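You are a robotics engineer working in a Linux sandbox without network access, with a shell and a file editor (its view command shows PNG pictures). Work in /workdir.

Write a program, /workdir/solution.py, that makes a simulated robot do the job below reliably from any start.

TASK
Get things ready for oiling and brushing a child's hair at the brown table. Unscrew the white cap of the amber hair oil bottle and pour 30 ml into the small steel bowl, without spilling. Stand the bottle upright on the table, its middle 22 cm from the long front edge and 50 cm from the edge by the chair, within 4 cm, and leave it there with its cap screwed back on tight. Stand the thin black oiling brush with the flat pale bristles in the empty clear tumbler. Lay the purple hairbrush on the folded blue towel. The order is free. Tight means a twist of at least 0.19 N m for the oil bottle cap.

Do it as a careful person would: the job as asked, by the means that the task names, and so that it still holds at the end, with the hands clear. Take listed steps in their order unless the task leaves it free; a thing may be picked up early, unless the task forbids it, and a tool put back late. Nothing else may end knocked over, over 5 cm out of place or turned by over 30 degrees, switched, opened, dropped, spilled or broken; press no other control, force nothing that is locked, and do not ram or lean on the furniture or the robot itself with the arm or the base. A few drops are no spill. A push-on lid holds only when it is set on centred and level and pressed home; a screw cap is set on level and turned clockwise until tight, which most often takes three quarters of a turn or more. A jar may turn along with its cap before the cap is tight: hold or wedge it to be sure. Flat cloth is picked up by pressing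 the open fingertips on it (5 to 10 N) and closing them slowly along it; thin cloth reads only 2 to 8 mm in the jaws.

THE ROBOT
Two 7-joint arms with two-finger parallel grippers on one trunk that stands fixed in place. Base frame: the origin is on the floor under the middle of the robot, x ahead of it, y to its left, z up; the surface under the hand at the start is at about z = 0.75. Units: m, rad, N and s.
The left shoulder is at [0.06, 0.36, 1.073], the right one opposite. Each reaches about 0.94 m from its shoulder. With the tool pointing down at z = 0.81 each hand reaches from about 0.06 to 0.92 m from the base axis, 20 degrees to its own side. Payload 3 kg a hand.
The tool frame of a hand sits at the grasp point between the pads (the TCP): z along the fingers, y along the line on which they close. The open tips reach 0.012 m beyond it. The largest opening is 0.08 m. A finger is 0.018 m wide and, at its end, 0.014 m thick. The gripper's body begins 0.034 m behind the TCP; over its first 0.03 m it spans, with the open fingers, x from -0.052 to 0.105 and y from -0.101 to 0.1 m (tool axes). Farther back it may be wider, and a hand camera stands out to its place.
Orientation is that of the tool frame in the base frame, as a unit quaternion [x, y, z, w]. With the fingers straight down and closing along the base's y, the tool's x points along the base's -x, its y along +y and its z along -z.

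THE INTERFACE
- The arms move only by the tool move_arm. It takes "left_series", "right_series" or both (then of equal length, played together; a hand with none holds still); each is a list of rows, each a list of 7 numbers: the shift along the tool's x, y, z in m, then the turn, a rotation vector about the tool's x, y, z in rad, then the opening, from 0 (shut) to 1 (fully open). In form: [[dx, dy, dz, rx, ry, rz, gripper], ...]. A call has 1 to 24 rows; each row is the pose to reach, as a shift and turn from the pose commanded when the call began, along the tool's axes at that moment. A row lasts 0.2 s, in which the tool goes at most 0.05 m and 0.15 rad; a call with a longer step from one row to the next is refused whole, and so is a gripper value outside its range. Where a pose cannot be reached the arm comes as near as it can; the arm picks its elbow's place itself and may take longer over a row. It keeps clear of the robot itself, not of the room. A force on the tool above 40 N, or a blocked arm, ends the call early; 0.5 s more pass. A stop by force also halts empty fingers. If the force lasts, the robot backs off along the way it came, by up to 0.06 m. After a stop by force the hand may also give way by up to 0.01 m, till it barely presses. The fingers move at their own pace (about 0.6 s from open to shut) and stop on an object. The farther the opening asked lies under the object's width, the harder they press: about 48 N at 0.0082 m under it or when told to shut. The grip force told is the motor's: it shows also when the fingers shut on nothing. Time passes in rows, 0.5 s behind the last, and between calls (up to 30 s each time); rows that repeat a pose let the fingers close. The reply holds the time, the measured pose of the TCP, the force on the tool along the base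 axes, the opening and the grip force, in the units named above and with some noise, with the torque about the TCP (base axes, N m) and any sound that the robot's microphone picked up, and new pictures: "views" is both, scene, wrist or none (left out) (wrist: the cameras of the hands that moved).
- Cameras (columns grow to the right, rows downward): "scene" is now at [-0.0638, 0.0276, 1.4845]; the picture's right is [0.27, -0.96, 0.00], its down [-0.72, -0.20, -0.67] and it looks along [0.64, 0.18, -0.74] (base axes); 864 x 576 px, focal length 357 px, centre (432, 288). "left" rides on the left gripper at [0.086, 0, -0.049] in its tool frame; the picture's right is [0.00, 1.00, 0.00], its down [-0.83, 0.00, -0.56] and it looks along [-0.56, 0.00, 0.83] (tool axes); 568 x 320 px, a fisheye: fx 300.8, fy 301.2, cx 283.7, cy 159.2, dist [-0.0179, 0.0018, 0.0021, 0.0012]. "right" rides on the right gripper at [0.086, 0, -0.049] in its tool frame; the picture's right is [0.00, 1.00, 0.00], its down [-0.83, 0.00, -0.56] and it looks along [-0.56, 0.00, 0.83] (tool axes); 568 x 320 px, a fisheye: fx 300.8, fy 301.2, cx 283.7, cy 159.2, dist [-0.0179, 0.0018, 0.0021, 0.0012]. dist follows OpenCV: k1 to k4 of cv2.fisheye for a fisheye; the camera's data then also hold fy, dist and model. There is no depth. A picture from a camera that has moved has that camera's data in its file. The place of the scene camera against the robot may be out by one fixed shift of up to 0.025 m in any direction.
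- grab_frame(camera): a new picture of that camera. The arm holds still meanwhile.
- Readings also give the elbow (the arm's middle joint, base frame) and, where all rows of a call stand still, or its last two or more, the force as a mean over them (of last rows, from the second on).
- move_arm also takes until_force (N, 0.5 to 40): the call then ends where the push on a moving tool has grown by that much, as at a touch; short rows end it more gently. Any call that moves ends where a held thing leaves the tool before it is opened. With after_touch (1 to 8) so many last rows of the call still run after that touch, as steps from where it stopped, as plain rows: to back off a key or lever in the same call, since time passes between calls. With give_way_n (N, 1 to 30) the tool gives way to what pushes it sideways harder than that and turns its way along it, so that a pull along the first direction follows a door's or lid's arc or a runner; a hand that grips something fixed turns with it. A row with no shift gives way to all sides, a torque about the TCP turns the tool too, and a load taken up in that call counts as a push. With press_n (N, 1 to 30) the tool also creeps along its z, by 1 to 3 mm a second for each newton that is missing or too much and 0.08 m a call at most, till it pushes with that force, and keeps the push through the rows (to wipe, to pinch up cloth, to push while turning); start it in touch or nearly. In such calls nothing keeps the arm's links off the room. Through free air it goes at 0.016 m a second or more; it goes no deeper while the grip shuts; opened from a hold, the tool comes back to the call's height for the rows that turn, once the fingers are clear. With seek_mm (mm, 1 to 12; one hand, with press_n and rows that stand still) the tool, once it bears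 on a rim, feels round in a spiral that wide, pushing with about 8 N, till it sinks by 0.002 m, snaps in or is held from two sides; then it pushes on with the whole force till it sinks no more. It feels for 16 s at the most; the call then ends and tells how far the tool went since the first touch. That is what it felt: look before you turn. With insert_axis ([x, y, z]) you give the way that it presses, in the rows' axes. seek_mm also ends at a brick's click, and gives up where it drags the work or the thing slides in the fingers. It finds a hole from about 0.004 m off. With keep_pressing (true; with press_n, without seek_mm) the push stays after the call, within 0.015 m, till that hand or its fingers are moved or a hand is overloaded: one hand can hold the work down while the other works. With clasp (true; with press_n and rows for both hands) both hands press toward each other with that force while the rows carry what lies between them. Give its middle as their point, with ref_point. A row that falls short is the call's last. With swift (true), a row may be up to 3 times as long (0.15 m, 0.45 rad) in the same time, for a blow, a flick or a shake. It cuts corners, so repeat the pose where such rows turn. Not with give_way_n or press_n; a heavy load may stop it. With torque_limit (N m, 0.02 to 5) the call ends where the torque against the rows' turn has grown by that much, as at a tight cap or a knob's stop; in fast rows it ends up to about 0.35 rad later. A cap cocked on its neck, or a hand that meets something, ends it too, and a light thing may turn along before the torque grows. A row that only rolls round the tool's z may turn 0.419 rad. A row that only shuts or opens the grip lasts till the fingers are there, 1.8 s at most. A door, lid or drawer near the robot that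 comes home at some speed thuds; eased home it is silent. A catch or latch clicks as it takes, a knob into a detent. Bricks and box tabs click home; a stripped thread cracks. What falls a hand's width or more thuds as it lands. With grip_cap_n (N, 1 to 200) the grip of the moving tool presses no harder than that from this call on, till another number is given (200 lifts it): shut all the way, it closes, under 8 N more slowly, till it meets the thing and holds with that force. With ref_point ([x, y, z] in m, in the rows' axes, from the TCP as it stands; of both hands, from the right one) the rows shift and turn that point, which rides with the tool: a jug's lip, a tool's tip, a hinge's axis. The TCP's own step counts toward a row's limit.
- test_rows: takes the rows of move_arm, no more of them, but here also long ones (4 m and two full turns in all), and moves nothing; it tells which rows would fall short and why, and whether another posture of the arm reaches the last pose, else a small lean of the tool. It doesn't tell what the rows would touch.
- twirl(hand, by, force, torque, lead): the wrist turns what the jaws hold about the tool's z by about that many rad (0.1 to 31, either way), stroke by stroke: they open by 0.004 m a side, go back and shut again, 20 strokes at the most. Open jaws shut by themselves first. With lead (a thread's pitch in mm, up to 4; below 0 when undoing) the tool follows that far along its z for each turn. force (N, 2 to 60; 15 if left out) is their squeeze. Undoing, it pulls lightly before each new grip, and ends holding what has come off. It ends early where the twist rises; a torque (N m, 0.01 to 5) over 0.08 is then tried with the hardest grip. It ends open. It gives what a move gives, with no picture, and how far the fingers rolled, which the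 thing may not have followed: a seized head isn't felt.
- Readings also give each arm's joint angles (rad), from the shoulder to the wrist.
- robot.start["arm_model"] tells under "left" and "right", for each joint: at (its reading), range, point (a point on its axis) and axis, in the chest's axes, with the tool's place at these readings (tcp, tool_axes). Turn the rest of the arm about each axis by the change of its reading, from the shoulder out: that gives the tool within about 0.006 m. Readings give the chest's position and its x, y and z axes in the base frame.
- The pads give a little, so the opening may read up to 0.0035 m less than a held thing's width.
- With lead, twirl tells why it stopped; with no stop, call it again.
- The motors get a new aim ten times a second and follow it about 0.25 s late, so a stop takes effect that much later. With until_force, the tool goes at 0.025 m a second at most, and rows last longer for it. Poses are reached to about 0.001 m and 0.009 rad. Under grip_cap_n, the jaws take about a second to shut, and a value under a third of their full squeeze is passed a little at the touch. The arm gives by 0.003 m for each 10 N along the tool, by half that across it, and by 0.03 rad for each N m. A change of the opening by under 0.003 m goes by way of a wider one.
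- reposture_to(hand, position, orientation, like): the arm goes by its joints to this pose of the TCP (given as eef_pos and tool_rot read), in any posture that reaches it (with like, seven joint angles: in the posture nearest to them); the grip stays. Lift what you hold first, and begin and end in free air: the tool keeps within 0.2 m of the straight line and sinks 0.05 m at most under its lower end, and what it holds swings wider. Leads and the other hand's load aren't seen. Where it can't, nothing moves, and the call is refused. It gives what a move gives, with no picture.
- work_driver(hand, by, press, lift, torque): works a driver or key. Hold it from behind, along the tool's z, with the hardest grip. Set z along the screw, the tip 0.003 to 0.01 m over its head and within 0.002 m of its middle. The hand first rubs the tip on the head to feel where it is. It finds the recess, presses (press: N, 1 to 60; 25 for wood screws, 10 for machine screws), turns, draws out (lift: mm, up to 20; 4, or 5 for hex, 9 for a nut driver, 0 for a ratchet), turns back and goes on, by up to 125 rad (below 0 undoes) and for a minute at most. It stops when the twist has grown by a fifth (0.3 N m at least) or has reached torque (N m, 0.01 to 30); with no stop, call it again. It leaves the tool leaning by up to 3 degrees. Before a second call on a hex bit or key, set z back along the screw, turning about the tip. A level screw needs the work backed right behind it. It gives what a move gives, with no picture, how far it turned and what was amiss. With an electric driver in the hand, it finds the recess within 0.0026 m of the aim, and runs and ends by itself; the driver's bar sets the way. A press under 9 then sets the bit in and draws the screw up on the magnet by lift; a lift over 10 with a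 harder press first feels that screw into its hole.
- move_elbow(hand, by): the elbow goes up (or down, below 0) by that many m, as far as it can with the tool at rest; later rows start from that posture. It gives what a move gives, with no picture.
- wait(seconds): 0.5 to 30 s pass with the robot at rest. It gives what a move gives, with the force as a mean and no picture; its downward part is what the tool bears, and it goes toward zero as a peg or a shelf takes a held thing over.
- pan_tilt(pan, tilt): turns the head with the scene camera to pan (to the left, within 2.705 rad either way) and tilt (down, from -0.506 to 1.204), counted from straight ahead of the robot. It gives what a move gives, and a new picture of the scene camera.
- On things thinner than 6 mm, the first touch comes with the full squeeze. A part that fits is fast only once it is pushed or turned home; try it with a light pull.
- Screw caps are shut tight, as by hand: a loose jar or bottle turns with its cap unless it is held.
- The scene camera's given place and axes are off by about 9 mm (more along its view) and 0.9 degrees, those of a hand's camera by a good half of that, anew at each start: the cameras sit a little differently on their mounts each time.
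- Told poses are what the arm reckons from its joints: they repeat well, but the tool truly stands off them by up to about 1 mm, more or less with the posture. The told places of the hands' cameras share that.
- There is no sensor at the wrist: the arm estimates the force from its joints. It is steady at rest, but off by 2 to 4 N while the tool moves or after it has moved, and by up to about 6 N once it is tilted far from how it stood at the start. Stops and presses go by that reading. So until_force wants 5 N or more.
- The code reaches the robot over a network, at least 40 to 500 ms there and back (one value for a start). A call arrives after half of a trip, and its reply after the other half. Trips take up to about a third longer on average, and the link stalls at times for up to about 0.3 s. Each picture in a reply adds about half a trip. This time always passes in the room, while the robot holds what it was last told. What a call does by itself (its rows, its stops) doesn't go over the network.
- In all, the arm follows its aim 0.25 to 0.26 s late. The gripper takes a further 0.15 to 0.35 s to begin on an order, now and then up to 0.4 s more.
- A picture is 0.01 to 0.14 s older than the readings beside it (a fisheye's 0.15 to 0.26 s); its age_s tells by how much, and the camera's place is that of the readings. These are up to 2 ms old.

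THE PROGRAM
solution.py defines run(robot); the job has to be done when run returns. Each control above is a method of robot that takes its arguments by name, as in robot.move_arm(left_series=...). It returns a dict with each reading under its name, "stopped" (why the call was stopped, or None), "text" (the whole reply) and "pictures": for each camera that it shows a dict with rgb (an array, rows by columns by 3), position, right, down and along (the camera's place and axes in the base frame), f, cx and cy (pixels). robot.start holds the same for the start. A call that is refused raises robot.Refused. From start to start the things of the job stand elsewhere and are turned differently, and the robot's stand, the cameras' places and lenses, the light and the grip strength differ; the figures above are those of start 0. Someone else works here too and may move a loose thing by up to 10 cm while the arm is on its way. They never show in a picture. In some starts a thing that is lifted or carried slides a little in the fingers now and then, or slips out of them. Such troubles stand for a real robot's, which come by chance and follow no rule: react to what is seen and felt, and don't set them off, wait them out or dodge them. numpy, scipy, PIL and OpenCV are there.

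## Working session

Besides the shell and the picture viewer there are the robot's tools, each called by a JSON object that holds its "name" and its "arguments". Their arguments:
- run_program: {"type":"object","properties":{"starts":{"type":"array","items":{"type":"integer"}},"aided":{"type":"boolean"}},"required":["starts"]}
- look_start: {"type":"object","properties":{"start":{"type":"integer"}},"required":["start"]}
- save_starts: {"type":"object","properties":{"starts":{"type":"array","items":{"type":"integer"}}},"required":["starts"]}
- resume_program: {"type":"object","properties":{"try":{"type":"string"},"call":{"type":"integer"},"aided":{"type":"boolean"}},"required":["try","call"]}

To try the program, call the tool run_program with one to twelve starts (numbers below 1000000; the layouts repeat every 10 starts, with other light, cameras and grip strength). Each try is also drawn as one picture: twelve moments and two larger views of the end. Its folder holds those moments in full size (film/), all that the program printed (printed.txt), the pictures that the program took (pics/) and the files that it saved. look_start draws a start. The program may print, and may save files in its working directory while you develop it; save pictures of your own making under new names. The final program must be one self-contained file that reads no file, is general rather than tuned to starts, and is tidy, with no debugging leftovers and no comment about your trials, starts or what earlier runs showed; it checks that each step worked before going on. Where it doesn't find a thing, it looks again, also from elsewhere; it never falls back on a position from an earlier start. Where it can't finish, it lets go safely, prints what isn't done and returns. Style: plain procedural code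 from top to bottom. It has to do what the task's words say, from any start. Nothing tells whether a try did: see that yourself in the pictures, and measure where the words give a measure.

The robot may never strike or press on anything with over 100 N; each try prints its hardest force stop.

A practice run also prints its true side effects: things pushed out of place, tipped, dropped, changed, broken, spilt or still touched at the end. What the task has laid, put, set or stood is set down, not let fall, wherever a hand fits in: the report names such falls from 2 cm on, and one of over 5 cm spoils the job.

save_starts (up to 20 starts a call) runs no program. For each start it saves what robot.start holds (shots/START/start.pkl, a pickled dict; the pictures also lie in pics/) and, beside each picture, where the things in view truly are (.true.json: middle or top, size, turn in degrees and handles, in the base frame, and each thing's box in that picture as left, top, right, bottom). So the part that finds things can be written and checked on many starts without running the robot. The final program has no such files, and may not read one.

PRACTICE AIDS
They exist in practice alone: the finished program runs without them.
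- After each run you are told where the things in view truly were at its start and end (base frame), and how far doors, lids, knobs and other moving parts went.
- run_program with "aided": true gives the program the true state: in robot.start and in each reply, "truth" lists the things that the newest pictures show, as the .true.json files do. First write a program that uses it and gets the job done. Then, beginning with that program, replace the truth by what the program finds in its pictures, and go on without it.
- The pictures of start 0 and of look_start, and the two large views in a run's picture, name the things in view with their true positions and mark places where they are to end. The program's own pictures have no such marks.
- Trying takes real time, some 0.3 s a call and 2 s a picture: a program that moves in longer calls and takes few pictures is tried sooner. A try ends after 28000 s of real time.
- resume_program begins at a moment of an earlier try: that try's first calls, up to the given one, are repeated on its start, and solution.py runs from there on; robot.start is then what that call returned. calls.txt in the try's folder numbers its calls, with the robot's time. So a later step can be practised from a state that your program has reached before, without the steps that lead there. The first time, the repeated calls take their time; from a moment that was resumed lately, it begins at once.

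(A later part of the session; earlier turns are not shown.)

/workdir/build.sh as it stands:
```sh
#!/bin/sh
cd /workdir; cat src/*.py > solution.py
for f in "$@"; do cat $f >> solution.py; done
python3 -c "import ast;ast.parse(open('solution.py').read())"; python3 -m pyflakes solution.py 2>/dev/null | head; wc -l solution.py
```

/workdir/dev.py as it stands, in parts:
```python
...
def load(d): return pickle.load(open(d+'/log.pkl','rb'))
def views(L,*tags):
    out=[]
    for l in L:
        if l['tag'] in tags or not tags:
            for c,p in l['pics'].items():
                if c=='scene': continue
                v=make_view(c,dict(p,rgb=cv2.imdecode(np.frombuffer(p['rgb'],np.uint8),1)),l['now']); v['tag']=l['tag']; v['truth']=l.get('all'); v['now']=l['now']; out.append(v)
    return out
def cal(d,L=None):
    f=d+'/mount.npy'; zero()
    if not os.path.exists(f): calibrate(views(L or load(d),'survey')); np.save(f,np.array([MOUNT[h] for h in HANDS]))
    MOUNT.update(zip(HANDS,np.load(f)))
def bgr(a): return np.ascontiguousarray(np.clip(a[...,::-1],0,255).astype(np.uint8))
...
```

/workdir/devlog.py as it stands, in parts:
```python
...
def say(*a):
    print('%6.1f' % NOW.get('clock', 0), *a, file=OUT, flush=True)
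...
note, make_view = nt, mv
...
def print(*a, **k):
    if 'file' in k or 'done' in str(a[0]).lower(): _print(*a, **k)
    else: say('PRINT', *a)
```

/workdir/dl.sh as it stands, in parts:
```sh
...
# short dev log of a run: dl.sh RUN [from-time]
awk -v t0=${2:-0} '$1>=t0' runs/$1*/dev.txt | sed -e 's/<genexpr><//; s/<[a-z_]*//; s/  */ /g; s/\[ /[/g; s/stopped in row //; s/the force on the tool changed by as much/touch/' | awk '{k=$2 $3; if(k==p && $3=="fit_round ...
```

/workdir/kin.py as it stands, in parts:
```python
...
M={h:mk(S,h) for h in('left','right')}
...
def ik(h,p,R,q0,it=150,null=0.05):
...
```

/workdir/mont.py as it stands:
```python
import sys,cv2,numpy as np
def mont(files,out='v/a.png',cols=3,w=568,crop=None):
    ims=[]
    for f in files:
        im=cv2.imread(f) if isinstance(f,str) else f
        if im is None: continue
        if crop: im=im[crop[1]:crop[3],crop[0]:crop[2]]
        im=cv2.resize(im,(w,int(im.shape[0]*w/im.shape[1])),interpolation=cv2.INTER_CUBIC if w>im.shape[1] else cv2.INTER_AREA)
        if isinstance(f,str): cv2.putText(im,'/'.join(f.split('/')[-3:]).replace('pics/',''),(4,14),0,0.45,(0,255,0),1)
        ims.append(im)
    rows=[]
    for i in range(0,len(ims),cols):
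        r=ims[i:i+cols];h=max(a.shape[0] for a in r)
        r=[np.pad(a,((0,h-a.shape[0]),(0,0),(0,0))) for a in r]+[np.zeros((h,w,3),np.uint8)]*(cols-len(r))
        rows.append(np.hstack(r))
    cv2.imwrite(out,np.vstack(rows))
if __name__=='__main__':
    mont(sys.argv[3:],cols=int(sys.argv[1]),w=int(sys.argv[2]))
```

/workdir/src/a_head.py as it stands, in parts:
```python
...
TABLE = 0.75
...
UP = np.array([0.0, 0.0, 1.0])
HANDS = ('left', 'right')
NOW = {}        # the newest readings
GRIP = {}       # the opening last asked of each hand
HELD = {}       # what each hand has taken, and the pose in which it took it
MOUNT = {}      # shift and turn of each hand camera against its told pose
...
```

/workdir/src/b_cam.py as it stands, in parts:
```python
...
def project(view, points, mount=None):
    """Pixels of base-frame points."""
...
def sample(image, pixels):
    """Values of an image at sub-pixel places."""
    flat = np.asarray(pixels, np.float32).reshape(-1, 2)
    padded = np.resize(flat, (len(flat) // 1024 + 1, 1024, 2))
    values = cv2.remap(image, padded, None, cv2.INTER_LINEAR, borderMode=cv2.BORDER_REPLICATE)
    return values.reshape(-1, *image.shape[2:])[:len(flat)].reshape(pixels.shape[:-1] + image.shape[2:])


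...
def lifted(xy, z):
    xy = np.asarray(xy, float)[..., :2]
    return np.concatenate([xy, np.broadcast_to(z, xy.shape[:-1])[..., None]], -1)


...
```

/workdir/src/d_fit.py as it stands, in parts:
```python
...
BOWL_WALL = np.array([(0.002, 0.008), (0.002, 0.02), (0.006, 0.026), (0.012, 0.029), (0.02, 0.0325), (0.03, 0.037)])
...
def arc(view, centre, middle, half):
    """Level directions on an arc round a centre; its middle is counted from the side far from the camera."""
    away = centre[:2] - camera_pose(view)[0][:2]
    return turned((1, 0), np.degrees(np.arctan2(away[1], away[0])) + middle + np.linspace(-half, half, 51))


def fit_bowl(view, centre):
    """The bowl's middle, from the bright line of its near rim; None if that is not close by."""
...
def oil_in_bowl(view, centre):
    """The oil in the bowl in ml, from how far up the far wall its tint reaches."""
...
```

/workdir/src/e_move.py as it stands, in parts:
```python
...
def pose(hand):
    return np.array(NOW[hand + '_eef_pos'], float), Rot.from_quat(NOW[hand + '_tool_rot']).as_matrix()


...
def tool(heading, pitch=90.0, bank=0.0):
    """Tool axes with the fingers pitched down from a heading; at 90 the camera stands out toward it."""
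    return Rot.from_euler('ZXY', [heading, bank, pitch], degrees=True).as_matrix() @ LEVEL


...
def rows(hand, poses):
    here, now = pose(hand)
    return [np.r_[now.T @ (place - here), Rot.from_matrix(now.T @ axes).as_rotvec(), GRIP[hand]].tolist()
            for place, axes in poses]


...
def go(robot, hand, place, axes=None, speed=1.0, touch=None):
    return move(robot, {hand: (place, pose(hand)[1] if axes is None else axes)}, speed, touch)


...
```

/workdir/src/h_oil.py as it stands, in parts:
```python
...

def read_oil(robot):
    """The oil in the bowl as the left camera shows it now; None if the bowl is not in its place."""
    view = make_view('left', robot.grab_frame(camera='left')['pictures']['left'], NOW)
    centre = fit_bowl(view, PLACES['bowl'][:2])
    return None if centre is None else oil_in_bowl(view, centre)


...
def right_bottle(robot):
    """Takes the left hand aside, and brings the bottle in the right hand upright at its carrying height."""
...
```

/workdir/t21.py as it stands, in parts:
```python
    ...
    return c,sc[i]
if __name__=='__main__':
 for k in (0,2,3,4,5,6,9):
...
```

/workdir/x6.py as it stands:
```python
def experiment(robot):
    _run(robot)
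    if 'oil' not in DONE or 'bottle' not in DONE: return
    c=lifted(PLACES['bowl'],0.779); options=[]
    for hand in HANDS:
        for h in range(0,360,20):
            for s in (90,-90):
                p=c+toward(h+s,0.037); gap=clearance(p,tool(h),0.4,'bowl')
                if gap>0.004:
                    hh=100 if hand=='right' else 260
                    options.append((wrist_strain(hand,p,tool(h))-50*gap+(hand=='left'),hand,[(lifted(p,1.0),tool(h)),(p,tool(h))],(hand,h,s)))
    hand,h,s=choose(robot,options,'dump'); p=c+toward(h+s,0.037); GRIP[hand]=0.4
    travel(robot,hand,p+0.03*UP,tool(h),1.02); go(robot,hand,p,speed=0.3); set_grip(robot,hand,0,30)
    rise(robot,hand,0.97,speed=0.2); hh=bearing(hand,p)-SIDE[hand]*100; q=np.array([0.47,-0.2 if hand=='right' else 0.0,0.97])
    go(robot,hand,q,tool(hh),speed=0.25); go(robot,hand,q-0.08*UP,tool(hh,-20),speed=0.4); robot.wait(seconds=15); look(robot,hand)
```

View /workdir/v/a.png

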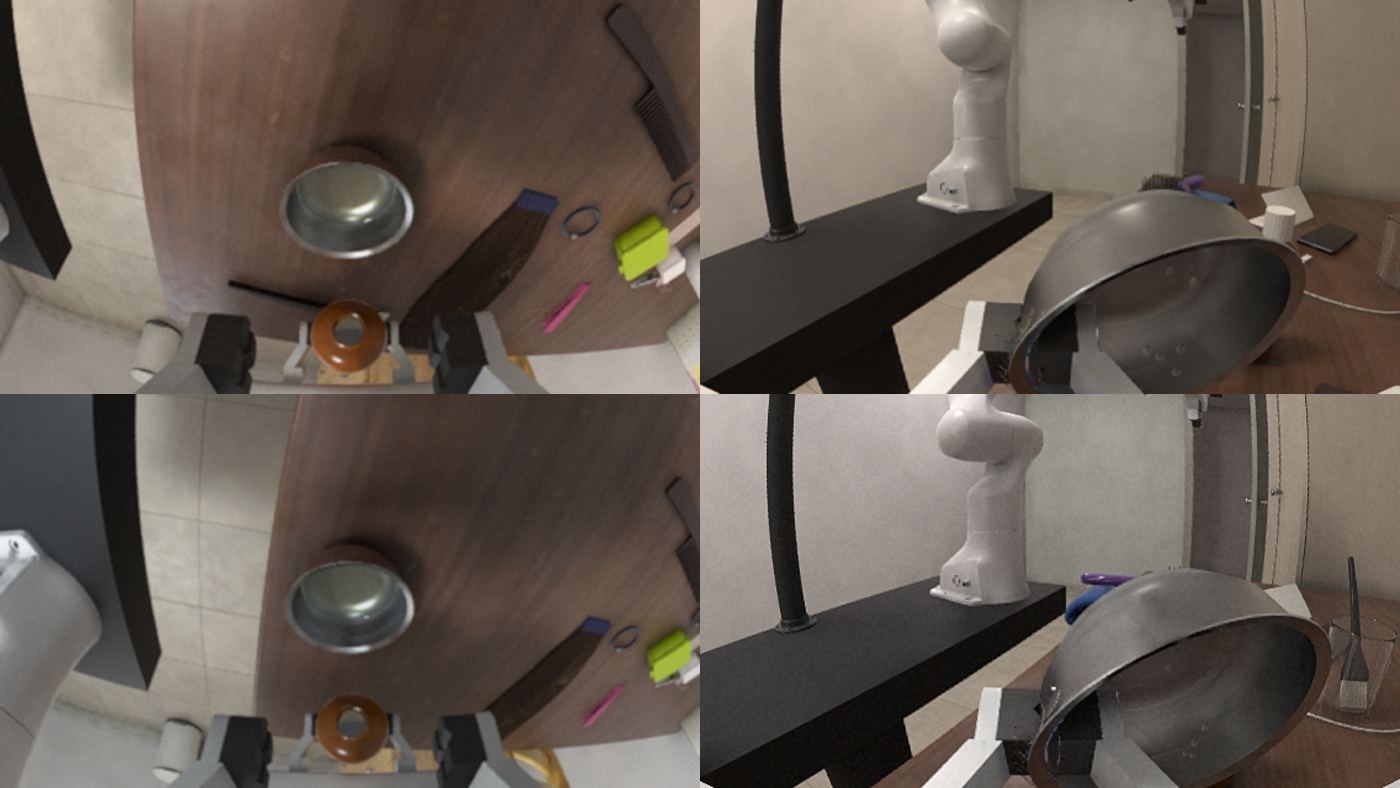

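```bash
cd /workdir && cat > t33.py <<'EOF'
from dev import *
import re
def mount(r):
    s=[l for l in open(r+'/dev.txt') if 'calibrate' in l][0]
    a=re.findall(r'array\(\[(.*?)\]\)',s); MOUNT.update(zip(HANDS,[np.array([float(x) for x in t.split(',')]) for t in a]))
def profile(view,centre):
    seen_at = BOWL_WALL @ (0.8, 1)
    steps = np.arange(seen_at[0], seen_at[-1], 0.0002)
    height, radius = (np.interp(steps, seen_at, column) for column in BOWL_WALL.T)
    wall = lifted(centre + radius[:, None, None] * arc(view, centre, 0, 80), TABLE + height[:, None])
    return height,radius,sample(view['oil'], project(view, wall)).mean(1),np.cumsum(np.pi * radius ** 2 * np.gradient(height)) * 1e6
if __name__=='__main__':
  ims=[]
  for r in ('runs/020_start6','runs/020_start7','runs/019_start3'):
    L=load(r); mount(r); ks=[i for i,l in enumerate(L) if l['tag'].startswith('read_oil')]
    for k in (ks[0],ks[-5],ks[-2],ks[-1]):
        v=views([L[k]])[0]; c=fit_bowl(v,L[k]['places']['bowl'][:2]); p=project(v,lifted(c,0.772)).astype(int)
        im=cv2.resize(bgr(v['rgb'])[p[1]-55:p[1]+55,p[0]-60:p[0]+60],None,fx=3.3,fy=3.3,interpolation=cv2.INTER_CUBIC)
        h,rad,t,vol=profile(v,c)
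        pts=np.c_[np.arange(len(t))*im.shape[1]/len(t),im.shape[0]-30-(t-t[-1])*400].astype(np.int32); cv2.polylines(im,[pts],False,(0,255,0),1)
        for ml in (10,20,30,40): x=int(np.argmax(vol>ml)*im.shape[1]/len(t)); cv2.line(im,(x,im.shape[0]-12),(x,im.shape[0]),(0,0,255),2)
        cv2.putText(im,'%d %.1f'%(k,oil_in_bowl(v,c)),(4,16),0,0.6,(0,255,255),1); ims.append(im)
  mont(ims,cols=4,w=396)
EOF
python3 t33.py
```

```text
(no output)
```

View /workdir/v/a.png

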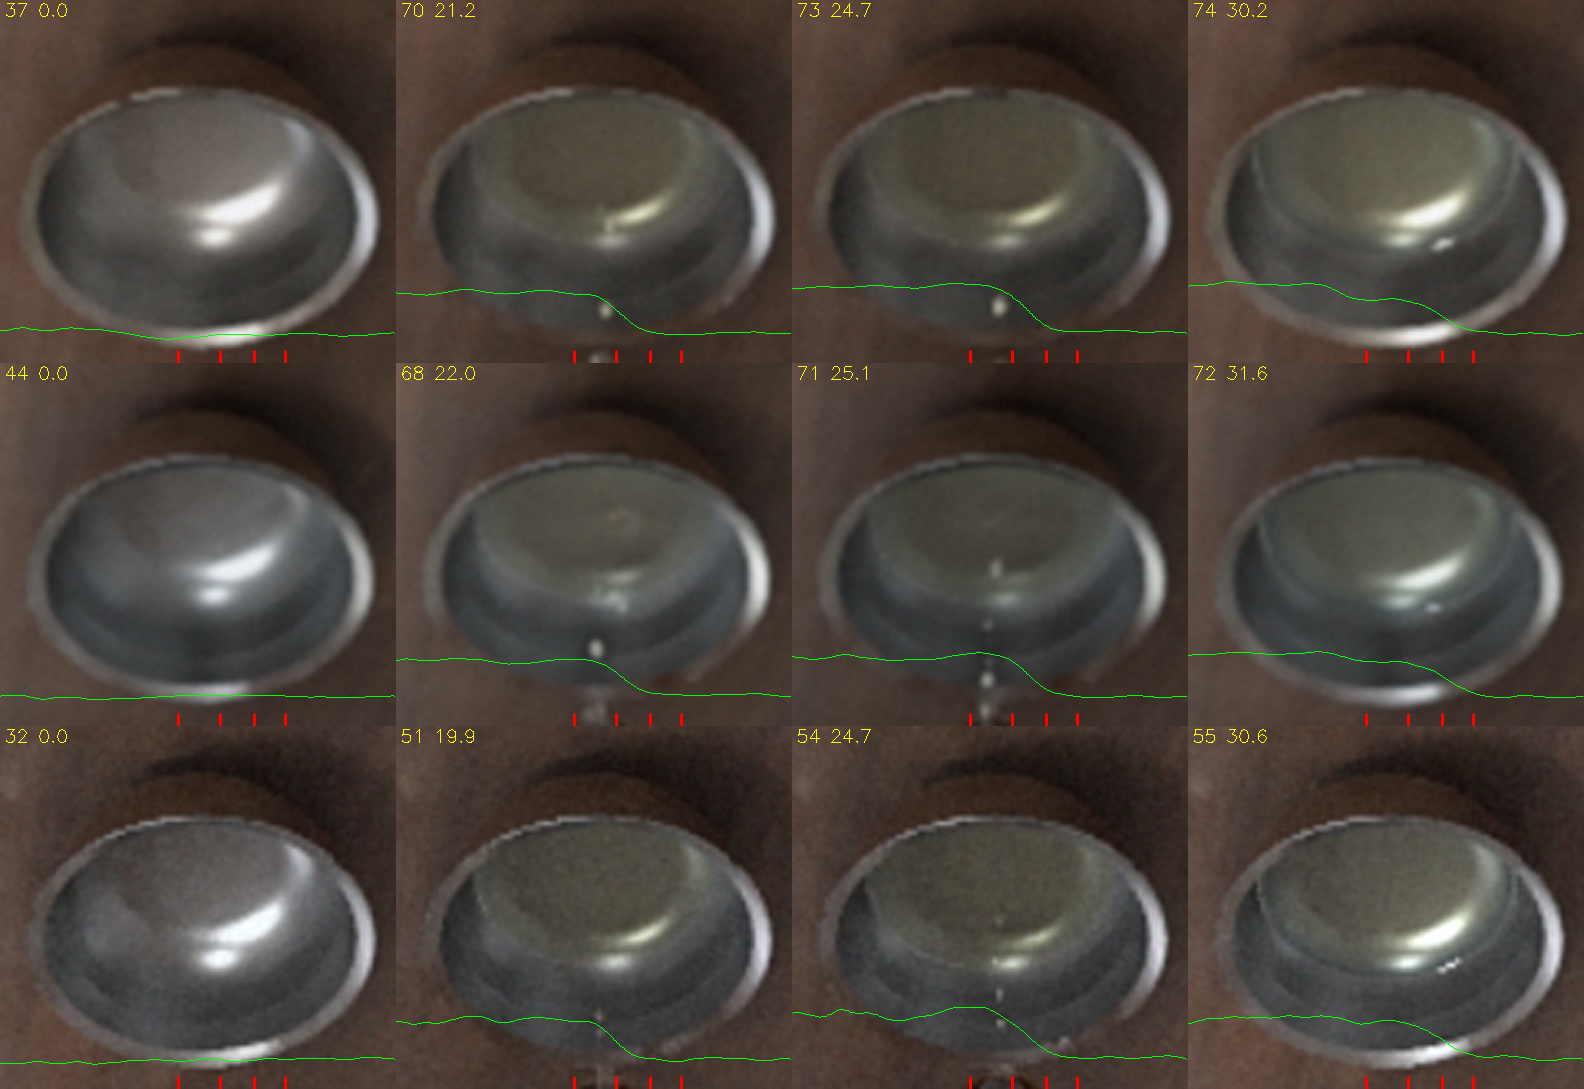

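```bash
cd /workdir && grep -E " (29[0-9]|30[0-4]|33[0-9])\.[0-9] s" runs/020_start6/calls.txt | tr '\n' ';'; cat > x7.py <<'EOF'
def experiment(robot):
    MOUNT.update(left=np.zeros(6), right=np.zeros(6)); GRIP.update(left=0.6,right=0)
    note(robot.wait(seconds=0.5)); HELD['right']='bottle',pose('right')
    right_bottle(robot); go(robot,'right',np.array([0.45,-0.36,0.95]),tool(70,0),speed=0.5)
    s=-np.sign(NOW['right_joint angles'][6]); say(NOW['right_joint angles'])
    for k in range(2):
        note(robot.move_arm(right_series=[[0,0,0,0,0,s*1.4*(i+1)/20,0] for i in range(20)])); say(NOW['right_joint angles'],pose('right')[1][:,0])
    robot.wait(seconds=30); robot.wait(seconds=30)
EOF
./build.sh devlog.py x7.py
```

```text
153 291.9 s move_arm;154 291.9 s test_rows;155 293.3 s move_arm;156 294.0 s move_arm;157 294.1 s test_rows;158 296.2 s wait;159 296.2 s grab_frame;160 298.1 s move_arm;161 298.8 s move_arm;162 298.9 s grab_frame;163 299.7 s move_arm;164 299.7 s grab_frame;165 300.5 s move_arm;166 300.7 s grab_frame;167 301.5 s move_arm;168 301.6 s grab_frame;169 302.4 s move_arm;170 302.4 s grab_frame;171 303.3 s move_arm;172 303.3 s grab_frame;173 304.1 s move_arm;174 304.2 s grab_frame;233 331.3 s move_arm;234 333.3 s wait;235 333.4 s grab_frame;236 335.0 s move_arm;237 337.9 s move_arm;1641 solution.py
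```

{"name": "resume_program", "arguments": {"try": "runs/020_start6", "call": 159}}

```text
start 6: the program ran to its end; ended at 380 s after 10 calls; force stops 0; side effects: oil tipped; spilled 70 ml or g; oil is still touched; something was spilt; picture: runs/021_start6/film.png
truly, at the start (base frame, m): hair oil bottle middle [0.492, 0.088, 0.811], turned 151.0 degrees; steel oil bowl middle [0.507, -0.214, 0.769], turned -78.0 degrees; table front strip top [0.478, 0.14, 0.75], turned -90.0 degrees; oiling brush middle [0.512, -0.378, 0.754], turned -9.0 degrees; tumbler middle [0.808, 0.182, 0.796], turned -58.0 degrees; hairbrush middle [0.385, -0.143, 0.77], turned -86.0 degrees; folded hand towel middle [0.458, 0.314, 0.777], turned -108.0 degrees; oil bottle cap middle [0.492, 0.088, 0.869], turned 151.0 degrees; hair piece middle [0.66, -0.325, 0.753], its own corners [[0.641, -0.185, 0.753], [0.621, -0.425, 0.753], [0.693, -0.465, 0.753], [0.679, -0.185, 0.753]], 100% lying open; charging plug middle [0.674, 0.245, 0.753], turned 141.0 degrees; hair band middle [0.725, -0.202, 0.752]; folded notice middle [0.673, 0.444, 0.765], its own corners [[0.59, 0.408, 0.75], [0.61, 0.392, 0.807], [0.711, 0.516, 0.807], [0.691, 0.533, 0.75]], 53% lying open; phone middle [0.746, 0.353, 0.754], turned 141.0 degrees
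truly, at the end (base frame, m): hair oil bottle middle [0.439, -0.36, 0.923], turned 21.0 degrees; steel oil bowl middle [0.507, -0.214, 0.769], turned -78.0 degrees; table front strip top [0.478, 0.14, 0.75], turned -90.0 degrees; oiling brush middle [0.512, -0.378, 0.754], turned -9.0 degrees; tumbler middle [0.808, 0.182, 0.796], turned -58.0 degrees; hairbrush middle [0.461, 0.323, 0.825], turned -108.0 degrees; folded hand towel middle [0.458, 0.314, 0.777], turned -108.0 degrees; hair piece middle [0.66, -0.325, 0.753], its own corners [[0.641, -0.185, 0.753], [0.621, -0.425, 0.753], [0.693, -0.465, 0.753], [0.679, -0.185, 0.753]], 100% lying open; oil bottle cap middle [0.509, 0.046, 0.761], turned -68.0 degrees; hair band crimp middle [0.725, -0.219, 0.753], turned -90.0 degrees; hair band middle [0.725, -0.202, 0.752]; section clip jaw middle [0.82, -0.34, 0.758], turned to -0.0 degrees (shut 0.0, open 26.0); section clip middle [0.82, -0.335, 0.751], turned -86.0 degrees; pin box lid middle [0.828, -0.207, 0.774], turned to -0.0 degrees (shut 0.0, open 115.0); dressing comb middle [0.72, -0.078, 0.752], turned -19.0 degrees
truly, parts that move: pin box lid turns from 0 (shut) to 115 (open) degrees: -0 at the start, -0 to -0 on the way, -0 at the end; section clip jaw turns from 0 (shut) to 26 (open) degrees: -0 at the start, -0 to -0 on the way, -0 at the end; orange hair clip jaw turns from 0 (shut) to 26 (open) degrees: -0 at the start, -0 to -0 on the way, -0 at the end; card wallet flap turns from 0 (shut) to 170 (open) degrees: -0 at the start, -0 to -0 on the way, -0 at the end; trinket box lid turns from 0 (shut) to 105 (open) degrees: -0 at the start, -0 to -0 on the way, -0 at the end; radio tuning knob turns from 0 (shut) to 270 (open) degrees: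 0 at the start, 0 to 0 on the way, 0 at the end; sticker booklet cover turns from 0 (shut) to 180 (open) degrees: -0 at the start, -0 to -0 on the way, -0 at the end
```

{"name": "resume_program", "arguments": {"try": "runs/020_start6", "call": 235}}

```text
start 6: the program ran to its end; ended at 417 s after 10 calls; force stops 0; side effects: oil tipped; spilled 45 ml or g; oil is still touched; something was spilt; picture: runs/022_start6/film.png
truly, at the start (base frame, m): hair oil bottle middle [0.492, 0.088, 0.811], turned 151.0 degrees; steel oil bowl middle [0.507, -0.214, 0.769], turned -78.0 degrees; table front strip top [0.478, 0.14, 0.75], turned -90.0 degrees; oiling brush middle [0.512, -0.378, 0.754], turned -9.0 degrees; tumbler middle [0.808, 0.182, 0.796], turned -58.0 degrees; hairbrush middle [0.385, -0.143, 0.77], turned -86.0 degrees; folded hand towel middle [0.458, 0.314, 0.777], turned -108.0 degrees; oil bottle cap middle [0.492, 0.088, 0.869], turned 151.0 degrees; hair piece middle [0.66, -0.325, 0.753], its own corners [[0.641, -0.185, 0.753], [0.621, -0.425, 0.753], [0.693, -0.465, 0.753], [0.679, -0.185, 0.753]], 100% lying open; charging plug middle [0.674, 0.245, 0.753], turned 141.0 degrees; hair band middle [0.725, -0.202, 0.752]; folded notice middle [0.673, 0.444, 0.765], its own corners [[0.59, 0.408, 0.75], [0.61, 0.392, 0.807], [0.711, 0.516, 0.807], [0.691, 0.533, 0.75]], 53% lying open; phone middle [0.746, 0.353, 0.754], turned 141.0 degrees
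truly, at the end (base frame, m): hair oil bottle middle [0.44, -0.361, 0.923], turned 22.0 degrees; steel oil bowl middle [0.507, -0.214, 0.769], turned -78.0 degrees; table front strip top [0.478, 0.14, 0.75], turned -90.0 degrees; oiling brush middle [0.512, -0.378, 0.754], turned -9.0 degrees; tumbler middle [0.808, 0.182, 0.796], turned -58.0 degrees; hairbrush middle [0.461, 0.323, 0.825], turned -108.0 degrees; folded hand towel middle [0.458, 0.314, 0.777], turned -108.0 degrees; hair piece middle [0.66, -0.325, 0.753], its own corners [[0.641, -0.185, 0.753], [0.621, -0.425, 0.753], [0.693, -0.465, 0.753], [0.679, -0.185, 0.753]], 100% lying open; oil bottle cap middle [0.509, 0.046, 0.761], turned -68.0 degrees; hair band crimp middle [0.725, -0.219, 0.753], turned -90.0 degrees; hair band middle [0.725, -0.202, 0.752]; section clip jaw middle [0.82, -0.34, 0.758], turned to -0.0 degrees (shut 0.0, open 26.0); section clip middle [0.82, -0.335, 0.751], turned -86.0 degrees; pin box lid middle [0.828, -0.207, 0.774], turned to -0.0 degrees (shut 0.0, open 115.0); dressing comb middle [0.72, -0.078, 0.752], turned -19.0 degrees
truly, parts that move: section clip jaw turns from 0 (shut) to 26 (open) degrees: -0 at the start, -0 to -0 on the way, -0 at the end; pin box lid turns from 0 (shut) to 115 (open) degrees: -0 at the start, -0 to -0 on the way, -0 at the end
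```

```bash
cd /workdir; cat > t34.py <<'EOF'
import kin, numpy as np
from kin import *
np.set_printoptions(precision=2,suppress=True,linewidth=200)
print(M['right']['rng'].T)
M['right']['rng'][5,0]=-1
lip=np.array([0.09,0,0.003])
for b in ((0.331,-0.27),(0.36,-0.246),(0.33,-0.36),(0.42,-0.3),(0.50,-0.32),(0.55,-0.13),(0.4,-0.1)):
    print(b)
    for h in (60,75,90,105,120,135,150,165,180):
        q=np.array([-0.3,0,0.2,2.6,0.6,1.2,0.4]); out=[]
        for t in (45,70,80,88,95,100):
            R=tool(np.radians(h),np.radians(t)); p=np.r_[b,0.823+max(0,0.122*np.cos(np.radians(t))-0.01)]-R@lip
            q,e,m=ik('right',p,R,q,null=0.0); out.append((q[5],q[3],q[4],e))
        out=np.array(out); print('  ',h,'r %.3f'%np.hypot(p[0]-0.06,p[1]+0.36),'q6',out[:,0],'q4',out[:,1].max().round(2),'q5',out[[1,3,5],2],'e %.3f'%out[:,3].max())
EOF
python3 t34.py
cat > x8.py <<'EOF'
def experiment(robot):
    MOUNT.update(left=np.zeros(6), right=np.zeros(6)); GRIP.update(left=0.6,right=0)
    note(robot.wait(seconds=0.5)); HELD['right']='bottle',pose('right')
    for hand in HANDS:
        for d in ((0,0,1),(0,1,0),(0,-1,0),(1,0,0),(-1,0,0)):
            p,a=pose(hand); say(hand,d,robot.test_rows(**{hand+'_series':rows(hand,[(p+np.array(d)*s,a) for s in (0.01,0.04)])})['text'][:260].replace('\n',' '))
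    p,a=pose('left'); r=robot.move_arm(left_series=rows('left',[(p+0.03*UP,a)])); say(r['text'][:400].replace('\n',' '))
EOF
./build.sh devlog.py x8.py
```

```text
[[-2.86 -1.73 -2.86  0.1  -2.86 -0.58 -3.65]
 [ 2.86  1.73  2.86  3.04  2.86  3.12  2.08]]
(0.331, -0.27)
   60 r 0.227 q6 [0.74 0.33 0.26 0.54 0.92 1.11] q4 3.04 q5 [1.59 1.41 1.36] e 0.089
   75 r 0.248 q6 [0.82 0.42 0.29 0.34 0.64 0.78] q4 3.04 q5 [1.32 1.16 1.23] e 0.038
   90 r 0.271 q6 [0.89 0.45 0.28 0.2  0.27 0.4 ] q4 3.04 q5 [1.02 0.64 0.84] e 0.034
   105 r 0.294 q6 [0.95 0.51 0.32 0.2  0.2  0.22] q4 3.04 q5 [ 0.78  0.32 -0.28] e 0.020
   120 r 0.315 q6 [1.02 0.57 0.36 0.22 0.19 0.19] q4 3.01 q5 [ 0.58  0.18 -0.52] e 0.000
   135 r 0.334 q6 [1.09 0.62 0.4  0.25 0.18 0.17] q4 2.95 q5 [ 0.42  0.1  -0.67] e 0.000
   150 r 0.350 q6 [1.15 0.67 0.44 0.27 0.17 0.14] q4 2.92 q5 [ 0.27  0.04 -0.69] e 0.000
   165 r 0.362 q6 [1.21 0.71 0.47 0.29 0.17 0.1 ] q4 2.9 q5 [ 0.15 -0.02 -0.62] e 0.000
   180 r 0.370 q6 [1.25 0.74 0.5  0.3  0.16 0.07] q4 2.9 q5 [ 0.03 -0.07 -0.47] e 0.000
(0.36, -0.246)
   60 r 0.259 q6 [0.72 0.28 0.16 0.22 0.45 0.57] q4 3.04 q5 [1.68 0.95 0.82] e 0.042
   75 r 0.279 q6 [0.79 0.37 0.21 0.18 0.29 0.38] q4 3.04 q5 [1.33 0.61 0.31] e 0.022
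   90 r 0.301 q6 [0.86 0.43 0.26 0.19 0.24 0.31] q4 3.02 q5 [ 1.03  0.33 -0.21] e 0.000
   105 r 0.324 q6 [0.94 0.5  0.31 0.21 0.24 0.28] q4 2.96 q5 [ 0.77  0.18 -0.5 ] e 0.000
   120 r 0.346 q6 [1.02 0.57 0.37 0.25 0.23 0.26] q4 2.9 q5 [ 0.57  0.1  -0.62] e 0.000
   135 r 0.366 q6 [1.1  0.63 0.42 0.28 0.22 0.22] q4 2.85 q5 [ 0.4   0.05 -0.65] e 0.000
   150 r 0.383 q6 [1.17 0.69 0.47 0.31 0.21 0.18] q4 2.82 q5 [ 0.26 -0.   -0.63] e 0.000
   165 r 0.396 q6 [1.24 0.74 0.51 0.33 0.21 0.14] q4 2.8 q5 [ 0.13 -0.06 -0.56] e 0.000
   180 r 0.405 q6 [1.3  0.78 0.54 0.35 0.21 0.11] q4 2.79 q5 [ 0.01 -0.12 -0.46] e 0.000
(0.33, -0.36)
   60 r 0.238 q6 [0.82 0.44 0.34 0.46 0.79 0.97] q4 3.04 q5 [1.24 1.31 1.38] e 0.055
   75 r 0.261 q6 [0.9  0.46 0.28 0.22 0.34 0.54] q4 3.04 q5 [0.94 0.73 1.14] e 0.043
   90 r 0.284 q6 [0.97 0.52 0.32 0.19 0.18 0.22] q4 3.04 q5 [ 0.72  0.31 -0.41] e 0.041
   105 r 0.305 q6 [1.04 0.57 0.36 0.21 0.17 0.17] q4 3.04 q5 [ 0.55  0.18 -0.56] e 0.003
   120 r 0.323 q6 [1.11 0.63 0.4  0.24 0.16 0.15] q4 2.99 q5 [ 0.41  0.11 -0.69] e 0.000
   135 r 0.338 q6 [1.16 0.67 0.44 0.26 0.15 0.11] q4 2.95 q5 [ 0.28  0.07 -0.71] e 0.000
   150 r 0.349 q6 [1.21 0.7  0.47 0.28 0.15 0.08] q4 2.94 q5 [ 0.16  0.03 -0.63] e 0.000
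   165 r 0.356 q6 [1.24 0.73 0.48 0.29 0.14 0.04] q4 2.95 q5 [ 0.05 -0.02 -0.41] e 0.000
   180 r 0.358 q6 [1.26 0.74 0.49 0.29 0.14 0.03] q4 2.95 q5 [-0.05 -0.05  0.05] e 0.000
(0.42, -0.3)
   60 r 0.316 q6 [0.74 0.31 0.18 0.17 0.3  0.4 ] q4 2.98 q5 [1.33 0.23 0.1 ] e 0.000
   75 r 0.338 q6 [0.83 0.4  0.25 0.21 0.3  0.37] q4 2.91 q5 [ 1.03  0.15 -0.34] e 0.008
   90 r 0.361 q6 [0.92 0.49 0.32 0.25 0.29 0.35] q4 2.84 q5 [ 0.78  0.12 -0.53] e 0.000
   105 r 0.384 q6 [1.02 0.57 0.39 0.29 0.28 0.31] q4 2.78 q5 [ 0.59  0.1  -0.55] e 0.000
   120 r 0.404 q6 [1.11 0.65 0.46 0.32 0.27 0.26] q4 2.74 q5 [ 0.43  0.07 -0.53] e 0.000
   135 r 0.422 q6 [1.21 0.72 0.51 0.35 0.26 0.22] q4 2.71 q5 [ 0.29  0.03 -0.49] e 0.000
   150 r 0.437 q6 [1.29 0.78 0.55 0.38 0.26 0.19] q4 2.68 q5 [ 0.17 -0.02 -0.42] e 0.000
   165 r 0.447 q6 [1.35 0.83 0.59 0.4  0.26 0.16] q4 2.66 q5 [ 0.04 -0.08 -0.36] e 0.000
   180 r 0.452 q6 [1.4  0.86 0.61 0.41 0.26 0.15] q4 2.66 q5 [-0.07 -0.15 -0.3 ] e 0.000
(0.5, -0.32)
   60 r 0.398 q6 [0.72 0.33 0.24 0.26 0.37 0.46] q4 2.74 q5 [1.08 0.16 0.01] e 0.000
   75 r 0.420 q6 [0.84 0.45 0.33 0.31 0.37 0.44] q4 2.66 q5 [ 0.84  0.17 -0.32] e 0.000
   90 r 0.443 q6 [0.96 0.56 0.42 0.35 0.36 0.4 ] q4 2.59 q5 [ 0.65  0.16 -0.32] e 0.000
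   105 r 0.465 q6 [1.09 0.67 0.5  0.4  0.36 0.36] q4 2.54 q5 [ 0.49  0.13 -0.3 ] e 0.000
   120 r 0.485 q6 [1.21 0.76 0.57 0.44 0.36 0.32] q4 2.5 q5 [ 0.36  0.09 -0.28] e 0.000
   135 r 0.503 q6 [1.33 0.84 0.63 0.47 0.36 0.29] q4 2.46 q5 [ 0.23  0.04 -0.26] e 0.000
   150 r 0.516 q6 [1.43 0.91 0.67 0.5  0.36 0.27] q4 2.43 q5 [ 0.11 -0.03 -0.25] e 0.000
   165 r 0.525 q6 [1.51 0.95 0.71 0.52 0.37 0.26] q4 2.41 q5 [-0.   -0.1  -0.26] e 0.000
   180 r 0.530 q6 [1.56 0.98 0.73 0.53 0.37 0.25] q4 2.4 q5 [-0.12 -0.18 -0.26] e 0.000
(0.55, -0.13)
   60 r 0.472 q6 [0.45 0.14 0.22 0.38 0.58 0.72] q4 2.55 q5 [1.04 0.46 0.56] e 0.000
   75 r 0.489 q6 [0.58 0.3  0.31 0.39 0.51 0.6 ] q4 2.47 q5 [0.86 0.19 0.16] e 0.000
   90 r 0.510 q6 [0.73 0.45 0.41 0.43 0.5  0.57] q4 2.37 q5 [ 0.69  0.16 -0.15] e 0.000
   105 r 0.533 q6 [0.89 0.59 0.5  0.48 0.5  0.53] q4 2.28 q5 [ 0.53  0.13 -0.17] e 0.000
   120 r 0.556 q6 [1.06 0.72 0.6  0.53 0.5  0.5 ] q4 2.22 q5 [ 0.4   0.08 -0.2 ] e 0.000
   135 r 0.577 q6 [1.24 0.84 0.68 0.57 0.51 0.48] q4 2.17 q5 [ 0.27  0.02 -0.23] e 0.000
   150 r 0.596 q6 [1.42 0.96 0.76 0.62 0.52 0.46] q4 2.13 q5 [ 0.14 -0.05 -0.26] e 0.000
   165 r 0.611 q6 [1.59 1.05 0.83 0.66 0.53 0.44] q4 2.09 q5 [ 0.02 -0.13 -0.3 ] e 0.000
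   180 r 0.622 q6 [1.74 1.13 0.89 0.69 0.54 0.44] q4 2.05 q5 [-0.1  -0.22 -0.35] e 0.000
(0.4, -0.1)
   60 r 0.348 q6 [0.54 0.04 0.02 0.27 0.56 0.76] q4 2.9 q5 [1.94 0.79 0.88] e 0.000
   75 r 0.362 q6 [0.61 0.18 0.11 0.22 0.41 0.54] q4 2.85 q5 [1.47 0.33 0.46] e 0.001
   90 r 0.381 q6 [0.69 0.29 0.2  0.24 0.36 0.45] q4 2.79 q5 [1.11 0.07 0.06] e 0.003
   105 r 0.403 q6 [0.78 0.4  0.29 0.28 0.36 0.43] q4 2.72 q5 [ 0.83  0.06 -0.33] e 0.004
   120 r 0.426 q6 [0.89 0.5  0.37 0.32 0.35 0.4 ] q4 2.64 q5 [ 0.6   0.04 -0.43] e 0.000
   135 r 0.448 q6 [1.01 0.61 0.45 0.37 0.35 0.36] q4 2.59 q5 [ 0.43  0.   -0.44] e 0.000
   150 r 0.469 q6 [1.13 0.71 0.53 0.41 0.35 0.33] q4 2.54 q5 [ 0.27 -0.05 -0.45] e 0.000
   165 r 0.487 q6 [1.26 0.79 0.59 0.45 0.35 0.3 ] q4 2.5 q5 [ 0.13 -0.12 -0.45] e 0.000
   180 r 0.501 q6 [1.37 0.87 0.65 0.48 0.36 0.28] q4 2.47 q5 [-0.   -0.19 -0.45] e 0.000
1640 solution.py
```

{"name": "resume_program", "arguments": {"try": "runs/020_start8", "call": 163}}

```text
start 8: the program ran to its end; ended at 283 s after 12 calls; force stops 0; side effects: oil tipped; oil is still touched; picture: runs/023_start8/film.png
truly, at the start (base frame, m): hair oil bottle middle [0.537, -0.007, 0.811], turned -4.0 degrees; steel oil bowl middle [0.331, -0.27, 0.769], turned 73.0 degrees; table front strip top [0.428, 0.14, 0.75], turned -90.0 degrees; oiling brush middle [0.498, -0.328, 0.754], turned 67.0 degrees; tumbler middle [0.716, 0.161, 0.796], turned 5.0 degrees; hairbrush middle [0.384, -0.011, 0.77], turned -77.0 degrees; folded hand towel middle [0.402, 0.279, 0.777], turned 66.0 degrees; oil bottle cap middle [0.537, -0.007, 0.869], turned -4.0 degrees; charging plug middle [0.624, 0.245, 0.753], turned 141.0 degrees; phone middle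 [0.696, 0.352, 0.754], turned 141.0 degrees; folded notice middle [0.624, 0.443, 0.765], its own corners [[0.54, 0.408, 0.75], [0.56, 0.392, 0.807], [0.661, 0.516, 0.807], [0.641, 0.532, 0.75]], 53% lying open; hair piece middle [0.61, -0.325, 0.753], its own corners [[0.591, -0.185, 0.753], [0.571, -0.425, 0.753], [0.643, -0.465, 0.753], [0.629, -0.185, 0.753]], 100% lying open; charging cable middle [0.801, 0.127, 0.762]; section clip jaw middle [0.77, -0.34, 0.758], turned to -0.0 degrees (shut 0.0, open 26.0); hair band middle [0.675, -0.203, 0.752]; talc bottle cap middle [0.922, -0.203, 0.889], turned -36.0 degrees
truly, at the end (base frame, m): hair oil bottle middle [0.35, -0.332, 0.829], turned 13.0 degrees; steel oil bowl middle [0.331, -0.27, 0.769], turned 73.0 degrees; table front strip top [0.428, 0.14, 0.75], turned -90.0 degrees; oiling brush middle [0.499, -0.325, 0.754], turned 67.0 degrees; hairbrush middle [0.407, 0.281, 0.825], turned -113.0 degrees; folded hand towel middle [0.402, 0.279, 0.777], turned 66.0 degrees; hair piece middle [0.61, -0.325, 0.753], its own corners [[0.591, -0.185, 0.753], [0.571, -0.425, 0.753], [0.643, -0.465, 0.753], [0.629, -0.185, 0.753]], 100% lying open; hair band crimp middle [0.675, -0.219, 0.753], turned -90.0 degrees; hair band middle [0.675, -0.203, 0.752]; oil bottle cap middle [0.53, 0.054, 0.761], turned 177.0 degrees; section clip jaw middle [0.77, -0.34, 0.758], turned to -0.0 degrees (shut 0.0, open 26.0); section clip middle [0.77, -0.335, 0.751], turned -86.0 degrees; dressing comb middle [0.67, -0.078, 0.752], turned -20.0 degrees; pin box lid middle [0.778, -0.208, 0.774], turned to -0.0 degrees (shut 0.0, open 115.0)
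truly, parts that move: section clip jaw turns from 0 (shut) to 26 (open) degrees: -0 at the start, -0 to -0 on the way, -0 at the end; pin box lid turns from 0 (shut) to 115 (open) degrees: -0 at the start, -0 to -0 on the way, -0 at the end; card wallet flap turns from 0 (shut) to 170 (open) degrees: -0 at the start, -0 to -0 on the way, -0 at the end; orange hair clip jaw turns from 0 (shut) to 26 (open) degrees: -0 at the start, -0 to -0 on the way, -0 at the end; trinket box lid turns from 0 (shut) to 105 (open) degrees: -0 at the start, -0 to -0 on the way, -0 at the end; radio tuning knob turns from 0 (shut) to 270 (open) degrees: 0 at the start, 0 to 0 on the way, 0 at the end
```

```bash
cd /workdir && cat runs/023_start8/dev.txt | cut -c1-420; cat runs/023_start8/printed.txt | head
```

```text
 282.1 left (0, 0, 1) left hand would fall short: row 1, 2 (row 1: the arm would meet the other arm; short by 0.01 m and 0.0 rad; no clear posture reaches the last pose from here; it does with the tool turned by [-0.14, -0.227, 0.017] rad about the base axes)
 282.1 left (0, 1, 0) every row is in reach
 282.1 left (0, -1, 0) left hand would fall short: row 1, 2 (row 1: the arm would meet the other arm; short by 0.01 m and 0.0 rad; no clear posture reaches the last pose from here; it does with the tool turned by [-0.262, -0.454, 0.052] rad about the base axes)
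 282.1 left (1, 0, 0) left hand would fall short: row 1, 2 (row 1: the arm would meet the other arm; short by 0.01 m and 0.0 rad; no clear posture reaches the last pose from here; it does with the tool turned by [-0.244, -0.07, 0.0] rad about the base axes)
 282.1 left (-1, 0, 0) every row is in reach
 282.1 right (0, 0, 1) right hand would fall short: row 1, 2 (row 1: the arm would meet the other arm; short by 0.01 m and 0.0 rad; another posture of the arm reaches the last pose)
 282.1 right (0, 1, 0) right hand would fall short: row 1, 2 (row 1: the arm would meet the other arm; short by 0.01 m and 0.0 rad; another posture of the arm reaches the last pose)
 282.1 right (0, -1, 0) every row is in reach
 282.1 right (1, 0, 0) every row is in reach
 282.1 right (-1, 0, 0) right hand would fall short: row 1, 2 (row 1: the arm would meet the other arm; short by 0.01 m and 0.0 rad; another posture of the arm reaches the last pose)
 282.1 clock: 283.4 left_eef_pos: [0.3124, -0.1949, 0.9173] left_tool_rot: [0.608, 0.791, -0.041, 0.053] left_ft_force: [-0.6, -1.6, -0.2] left_moment: [0.1, -0.12, 0.0] left_opening: 0.0479 left_grasp_force: 0.0 left_joint angles: [0.819, 0.347, 0.326, 2.093, -0.15, 0.592, -0.072] left_elbow: [0.1638, 0.2099, 1.3441] left hand out of reach, approached as far as the arm can: row 1 (row 1: the arm would m
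 282.1 END set()
```

```bash
cd /workdir && cat > t35.py <<'EOF'
import kin, numpy as np
from kin import M, ik, fk, Rot
np.set_printoptions(precision=2,suppress=True,linewidth=200)
LEVEL = np.array([[0.0, 0, 1], [0, -1, 0], [1, 0, 0]])
def tool(h,p=90,b=0): return Rot.from_euler('ZXY',[h,b,p],degrees=True).as_matrix()@LEVEL
lip=np.array([0.09,0,0.003])
for b in ((0.331,-0.27),(0.32,-0.38),(0.55,-0.13),(0.4,-0.05),(0.65,-0.05)):
    for h,bank in ((105,20),(105,25),(120,20)):
        q=np.array([-0.3,0,0.2,2.6,0.6,1.2,0.4]); out=[]
        for t in (45,70,80,88,95,100):
            R=tool(h,t,bank); p=np.r_[b,0.823+max(0,0.122*np.cos(np.radians(t))-0.01)]-R@lip
            q,e,m=ik('right',p,R,q,null=0.0); out.append((q[5],q[3],q[4],e))
        out=np.array(out); print(b,h,bank,'q6',out[:,0],'q4',out[:,1].max().round(2),'q5',out[[1,3,5],2],'e %.3f'%out[:,3].max())
tip=np.array([-0.1445,0,0.008])
for c in ((0.78,0.08),(0.808,0.182),(0.85,0.22),(0.8,0.28),(0.88,0.25)):
    be=np.degrees(np.arctan2(c[1]+0.36,c[0]-0.06)); s='%s d %.3f '%(c,np.hypot(c[1]+0.36,c[0]-0.06))
    for turn in (60,45,30,15,0,-15):
        R=tool(be+turn,20); q=np.array([0.5,0.6,0.2,1.2,0.6,1.5,0.4]); w=[]
        for z in (0.92,0.76):
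            p=np.r_[c,z]-R@tip; q,e,m=ik('right',p,R,q); w.append((e,q[3]))
        s+=' | %d e%.3f q4 %.2f'%(turn,max(x[0] for x in w),min(x[1] for x in w))
    print(s)
EOF
python3 t35.py; python3 - <<'EOF'
import json,glob
for s in range(20):
    T={}
    for f in glob.glob(f'/workdir/shots/{s}/pics/*.true.json')+glob.glob(f'/workdir/shots/{s}/*.true.json'):
        d=json.load(open(f)); d=d if isinstance(d,list) else d.get('things',d)
        for t in d: T[t['name']]=t
    if s<10: print(s,{k[-7:]:[round(x,2) for x in T[k]['centre'][:2]] for k in ('tumbler','oiling brush','steel oil bowl','hairbrush','folded hand towel','hair oil bottle') if k in T})
EOF
```

```text
(0.331, -0.27) 105 20 q6 [1.09 0.8  0.7  0.66 0.68 0.71] q4 2.82 q5 [ 0.3  -0.08 -0.33] e 0.000
(0.331, -0.27) 105 25 q6 [1.14 0.88 0.8  0.77 0.79 0.82] q4 2.76 q5 [ 0.24 -0.11 -0.32] e 0.000
(0.331, -0.27) 120 20 q6 [1.16 0.84 0.73 0.67 0.67 0.69] q4 2.79 q5 [ 0.15 -0.21 -0.46] e 0.000
(0.32, -0.38) 105 20 q6 [1.19 0.84 0.71 0.64 0.64 0.65] q4 2.85 q5 [ 0.1  -0.27 -0.54] e 0.000
(0.32, -0.38) 105 25 q6 [1.23 0.92 0.8  0.74 0.74 0.75] q4 2.79 q5 [ 0.04 -0.29 -0.53] e 0.000
(0.32, -0.38) 120 20 q6 [1.24 0.86 0.72 0.63 0.61 0.6 ] q4 2.83 q5 [-0.02 -0.38 -0.67] e 0.000
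(0.55, -0.13) 105 20 q6 [1.14 1.01 0.98 0.98 1.01 1.04] q4 2.05 q5 [ 0.3   0.01 -0.18] e 0.000
(0.55, -0.13) 105 25 q6 [1.21 1.12 1.1  1.11 1.14 1.17] q4 2.02 q5 [ 0.26 -0.01 -0.18] e 0.000
(0.55, -0.13) 120 20 q6 [1.31 1.13 1.06 1.03 1.02 1.03] q4 1.91 q5 [ 0.16 -0.1  -0.28] e 0.000
(0.4, -0.05) 105 20 q6 [0.91 0.76 0.76 0.79 0.86 0.92] q4 2.5 q5 [ 0.47  0.07 -0.15] e 0.000
(0.4, -0.05) 105 25 q6 [0.97 0.87 0.87 0.9  0.97 1.03] q4 2.48 q5 [ 0.43  0.07 -0.13] e 0.000
(0.4, -0.05) 120 20 q6 [1.04 0.88 0.84 0.85 0.89 0.93] q4 2.34 q5 [ 0.29 -0.05 -0.26] e 0.000
(0.65, -0.05) 105 20 q6 [1.22 1.2  1.21 1.24 1.28 1.31] q4 1.6 q5 [ 0.28  0.05 -0.1 ] e 0.000
(0.65, -0.05) 105 25 q6 [1.3  1.33 1.35 1.38 1.43 1.46] q4 1.55 q5 [ 0.26  0.03 -0.11] e 0.000
(0.65, -0.05) 120 20 q6 [1.48 1.38 1.34 1.32 1.31 1.31] q4 1.27 q5 [ 0.15 -0.05 -0.19] e 0.000
(0.78, 0.08) d 0.844  | 60 e0.000 q4 0.80 | 45 e0.000 q4 1.01 | 30 e0.000 q4 1.03 | 15 e0.000 q4 0.86 | 0 e0.000 q4 0.72 | -15 e0.141 q4 0.56
(0.808, 0.182) d 0.924  | 60 e0.066 q4 0.62 | 45 e0.046 q4 0.34 | 30 e0.036 q4 0.67 | 15 e0.104 q4 0.60 | 0 e0.216 q4 0.47 | -15 e0.507 q4 0.42
(0.85, 0.22) d 0.980  | 60 e0.121 q4 0.60 | 45 e0.101 q4 0.61 | 30 e0.092 q4 0.26 | 15 e0.169 q4 0.55 | 0 e0.314 q4 0.67 | -15 e0.474 q4 0.41
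(0.8, 0.28) d 0.978  | 60 e0.119 q4 0.60 | 45 e0.099 q4 0.62 | 30 e0.090 q4 0.27 | 15 e0.168 q4 0.56 | 0 e0.311 q4 0.68 | -15 e0.475 q4 0.72
(0.88, 0.25) d 1.022  | 60 e0.162 q4 0.60 | 45 e0.144 q4 0.60 | 30 e0.135 q4 0.66 | 15 e0.193 q4 0.27 | 0 e0.350 q4 0.69 | -15 e0.501 q4 0.68
0 {'tumbler': [0.68, 0.05], 'g brush': [0.54, -0.14], 'il bowl': [0.4, -0.19], 'irbrush': [0.43, 0.0], 'd towel': [0.45, 0.39], ' bottle': [0.52, 0.02]}
1 {'tumbler': [0.71, 0.12], 'g brush': [0.38, -0.28], 'il bowl': [0.5, -0.32], 'irbrush': [0.36, 0.01], 'd towel': [0.4, 0.29], ' bottle': [0.51, -0.01]}
2 {'tumbler': [0.75, 0.03], 'g brush': [0.45, -0.38], 'il bowl': [0.37, -0.23], 'irbrush': [0.38, -0.05], 'd towel': [0.39, 0.34], ' bottle': [0.48, 0.0]}
3 {'tumbler': [0.78, 0.08], 'g brush': [0.41, -0.31], 'il bowl': [0.55, -0.13], 'irbrush': [0.43, -0.05], 'd towel': [0.48, 0.18], ' bottle': [0.58, 0.04]}
4 {'tumbler': [0.8, 0.1], 'g brush': [0.41, -0.22], 'il bowl': [0.51, -0.09], 'irbrush': [0.39, 0.04], 'd towel': [0.44, 0.33], ' bottle': [0.51, 0.04]}
5 {'tumbler': [0.73, 0.07], 'g brush': [0.42, -0.43], 'il bowl': [0.49, -0.14], 'irbrush': [0.38, -0.05], 'd towel': [0.41, 0.23], ' bottle': [0.48, -0.01]}
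6 {'tumbler': [0.81, 0.18], 'g brush': [0.51, -0.38], 'il bowl': [0.51, -0.21], 'irbrush': [0.39, -0.14], 'd towel': [0.46, 0.31], ' bottle': [0.49, 0.09]}
7 {'tumbler': [0.67, 0.1], 'g brush': [0.45, -0.35], 'il bowl': [0.36, -0.25], 'irbrush': [0.38, -0.05], 'd towel': [0.39, 0.3], ' bottle': [0.51, -0.01]}
8 {'tumbler': [0.72, 0.16], 'g brush': [0.5, -0.33], 'il bowl': [0.33, -0.27], 'irbrush': [0.38, -0.01], 'd towel': [0.4, 0.28], ' bottle': [0.54, -0.01]}
9 {'tumbler': [0.7, 0.23], 'g brush': [0.41, -0.18], 'il bowl': [0.53, -0.07], 'irbrush': [0.39, 0.03], 'd towel': [0.49, 0.33], ' bottle': [0.58, 0.13]}
```

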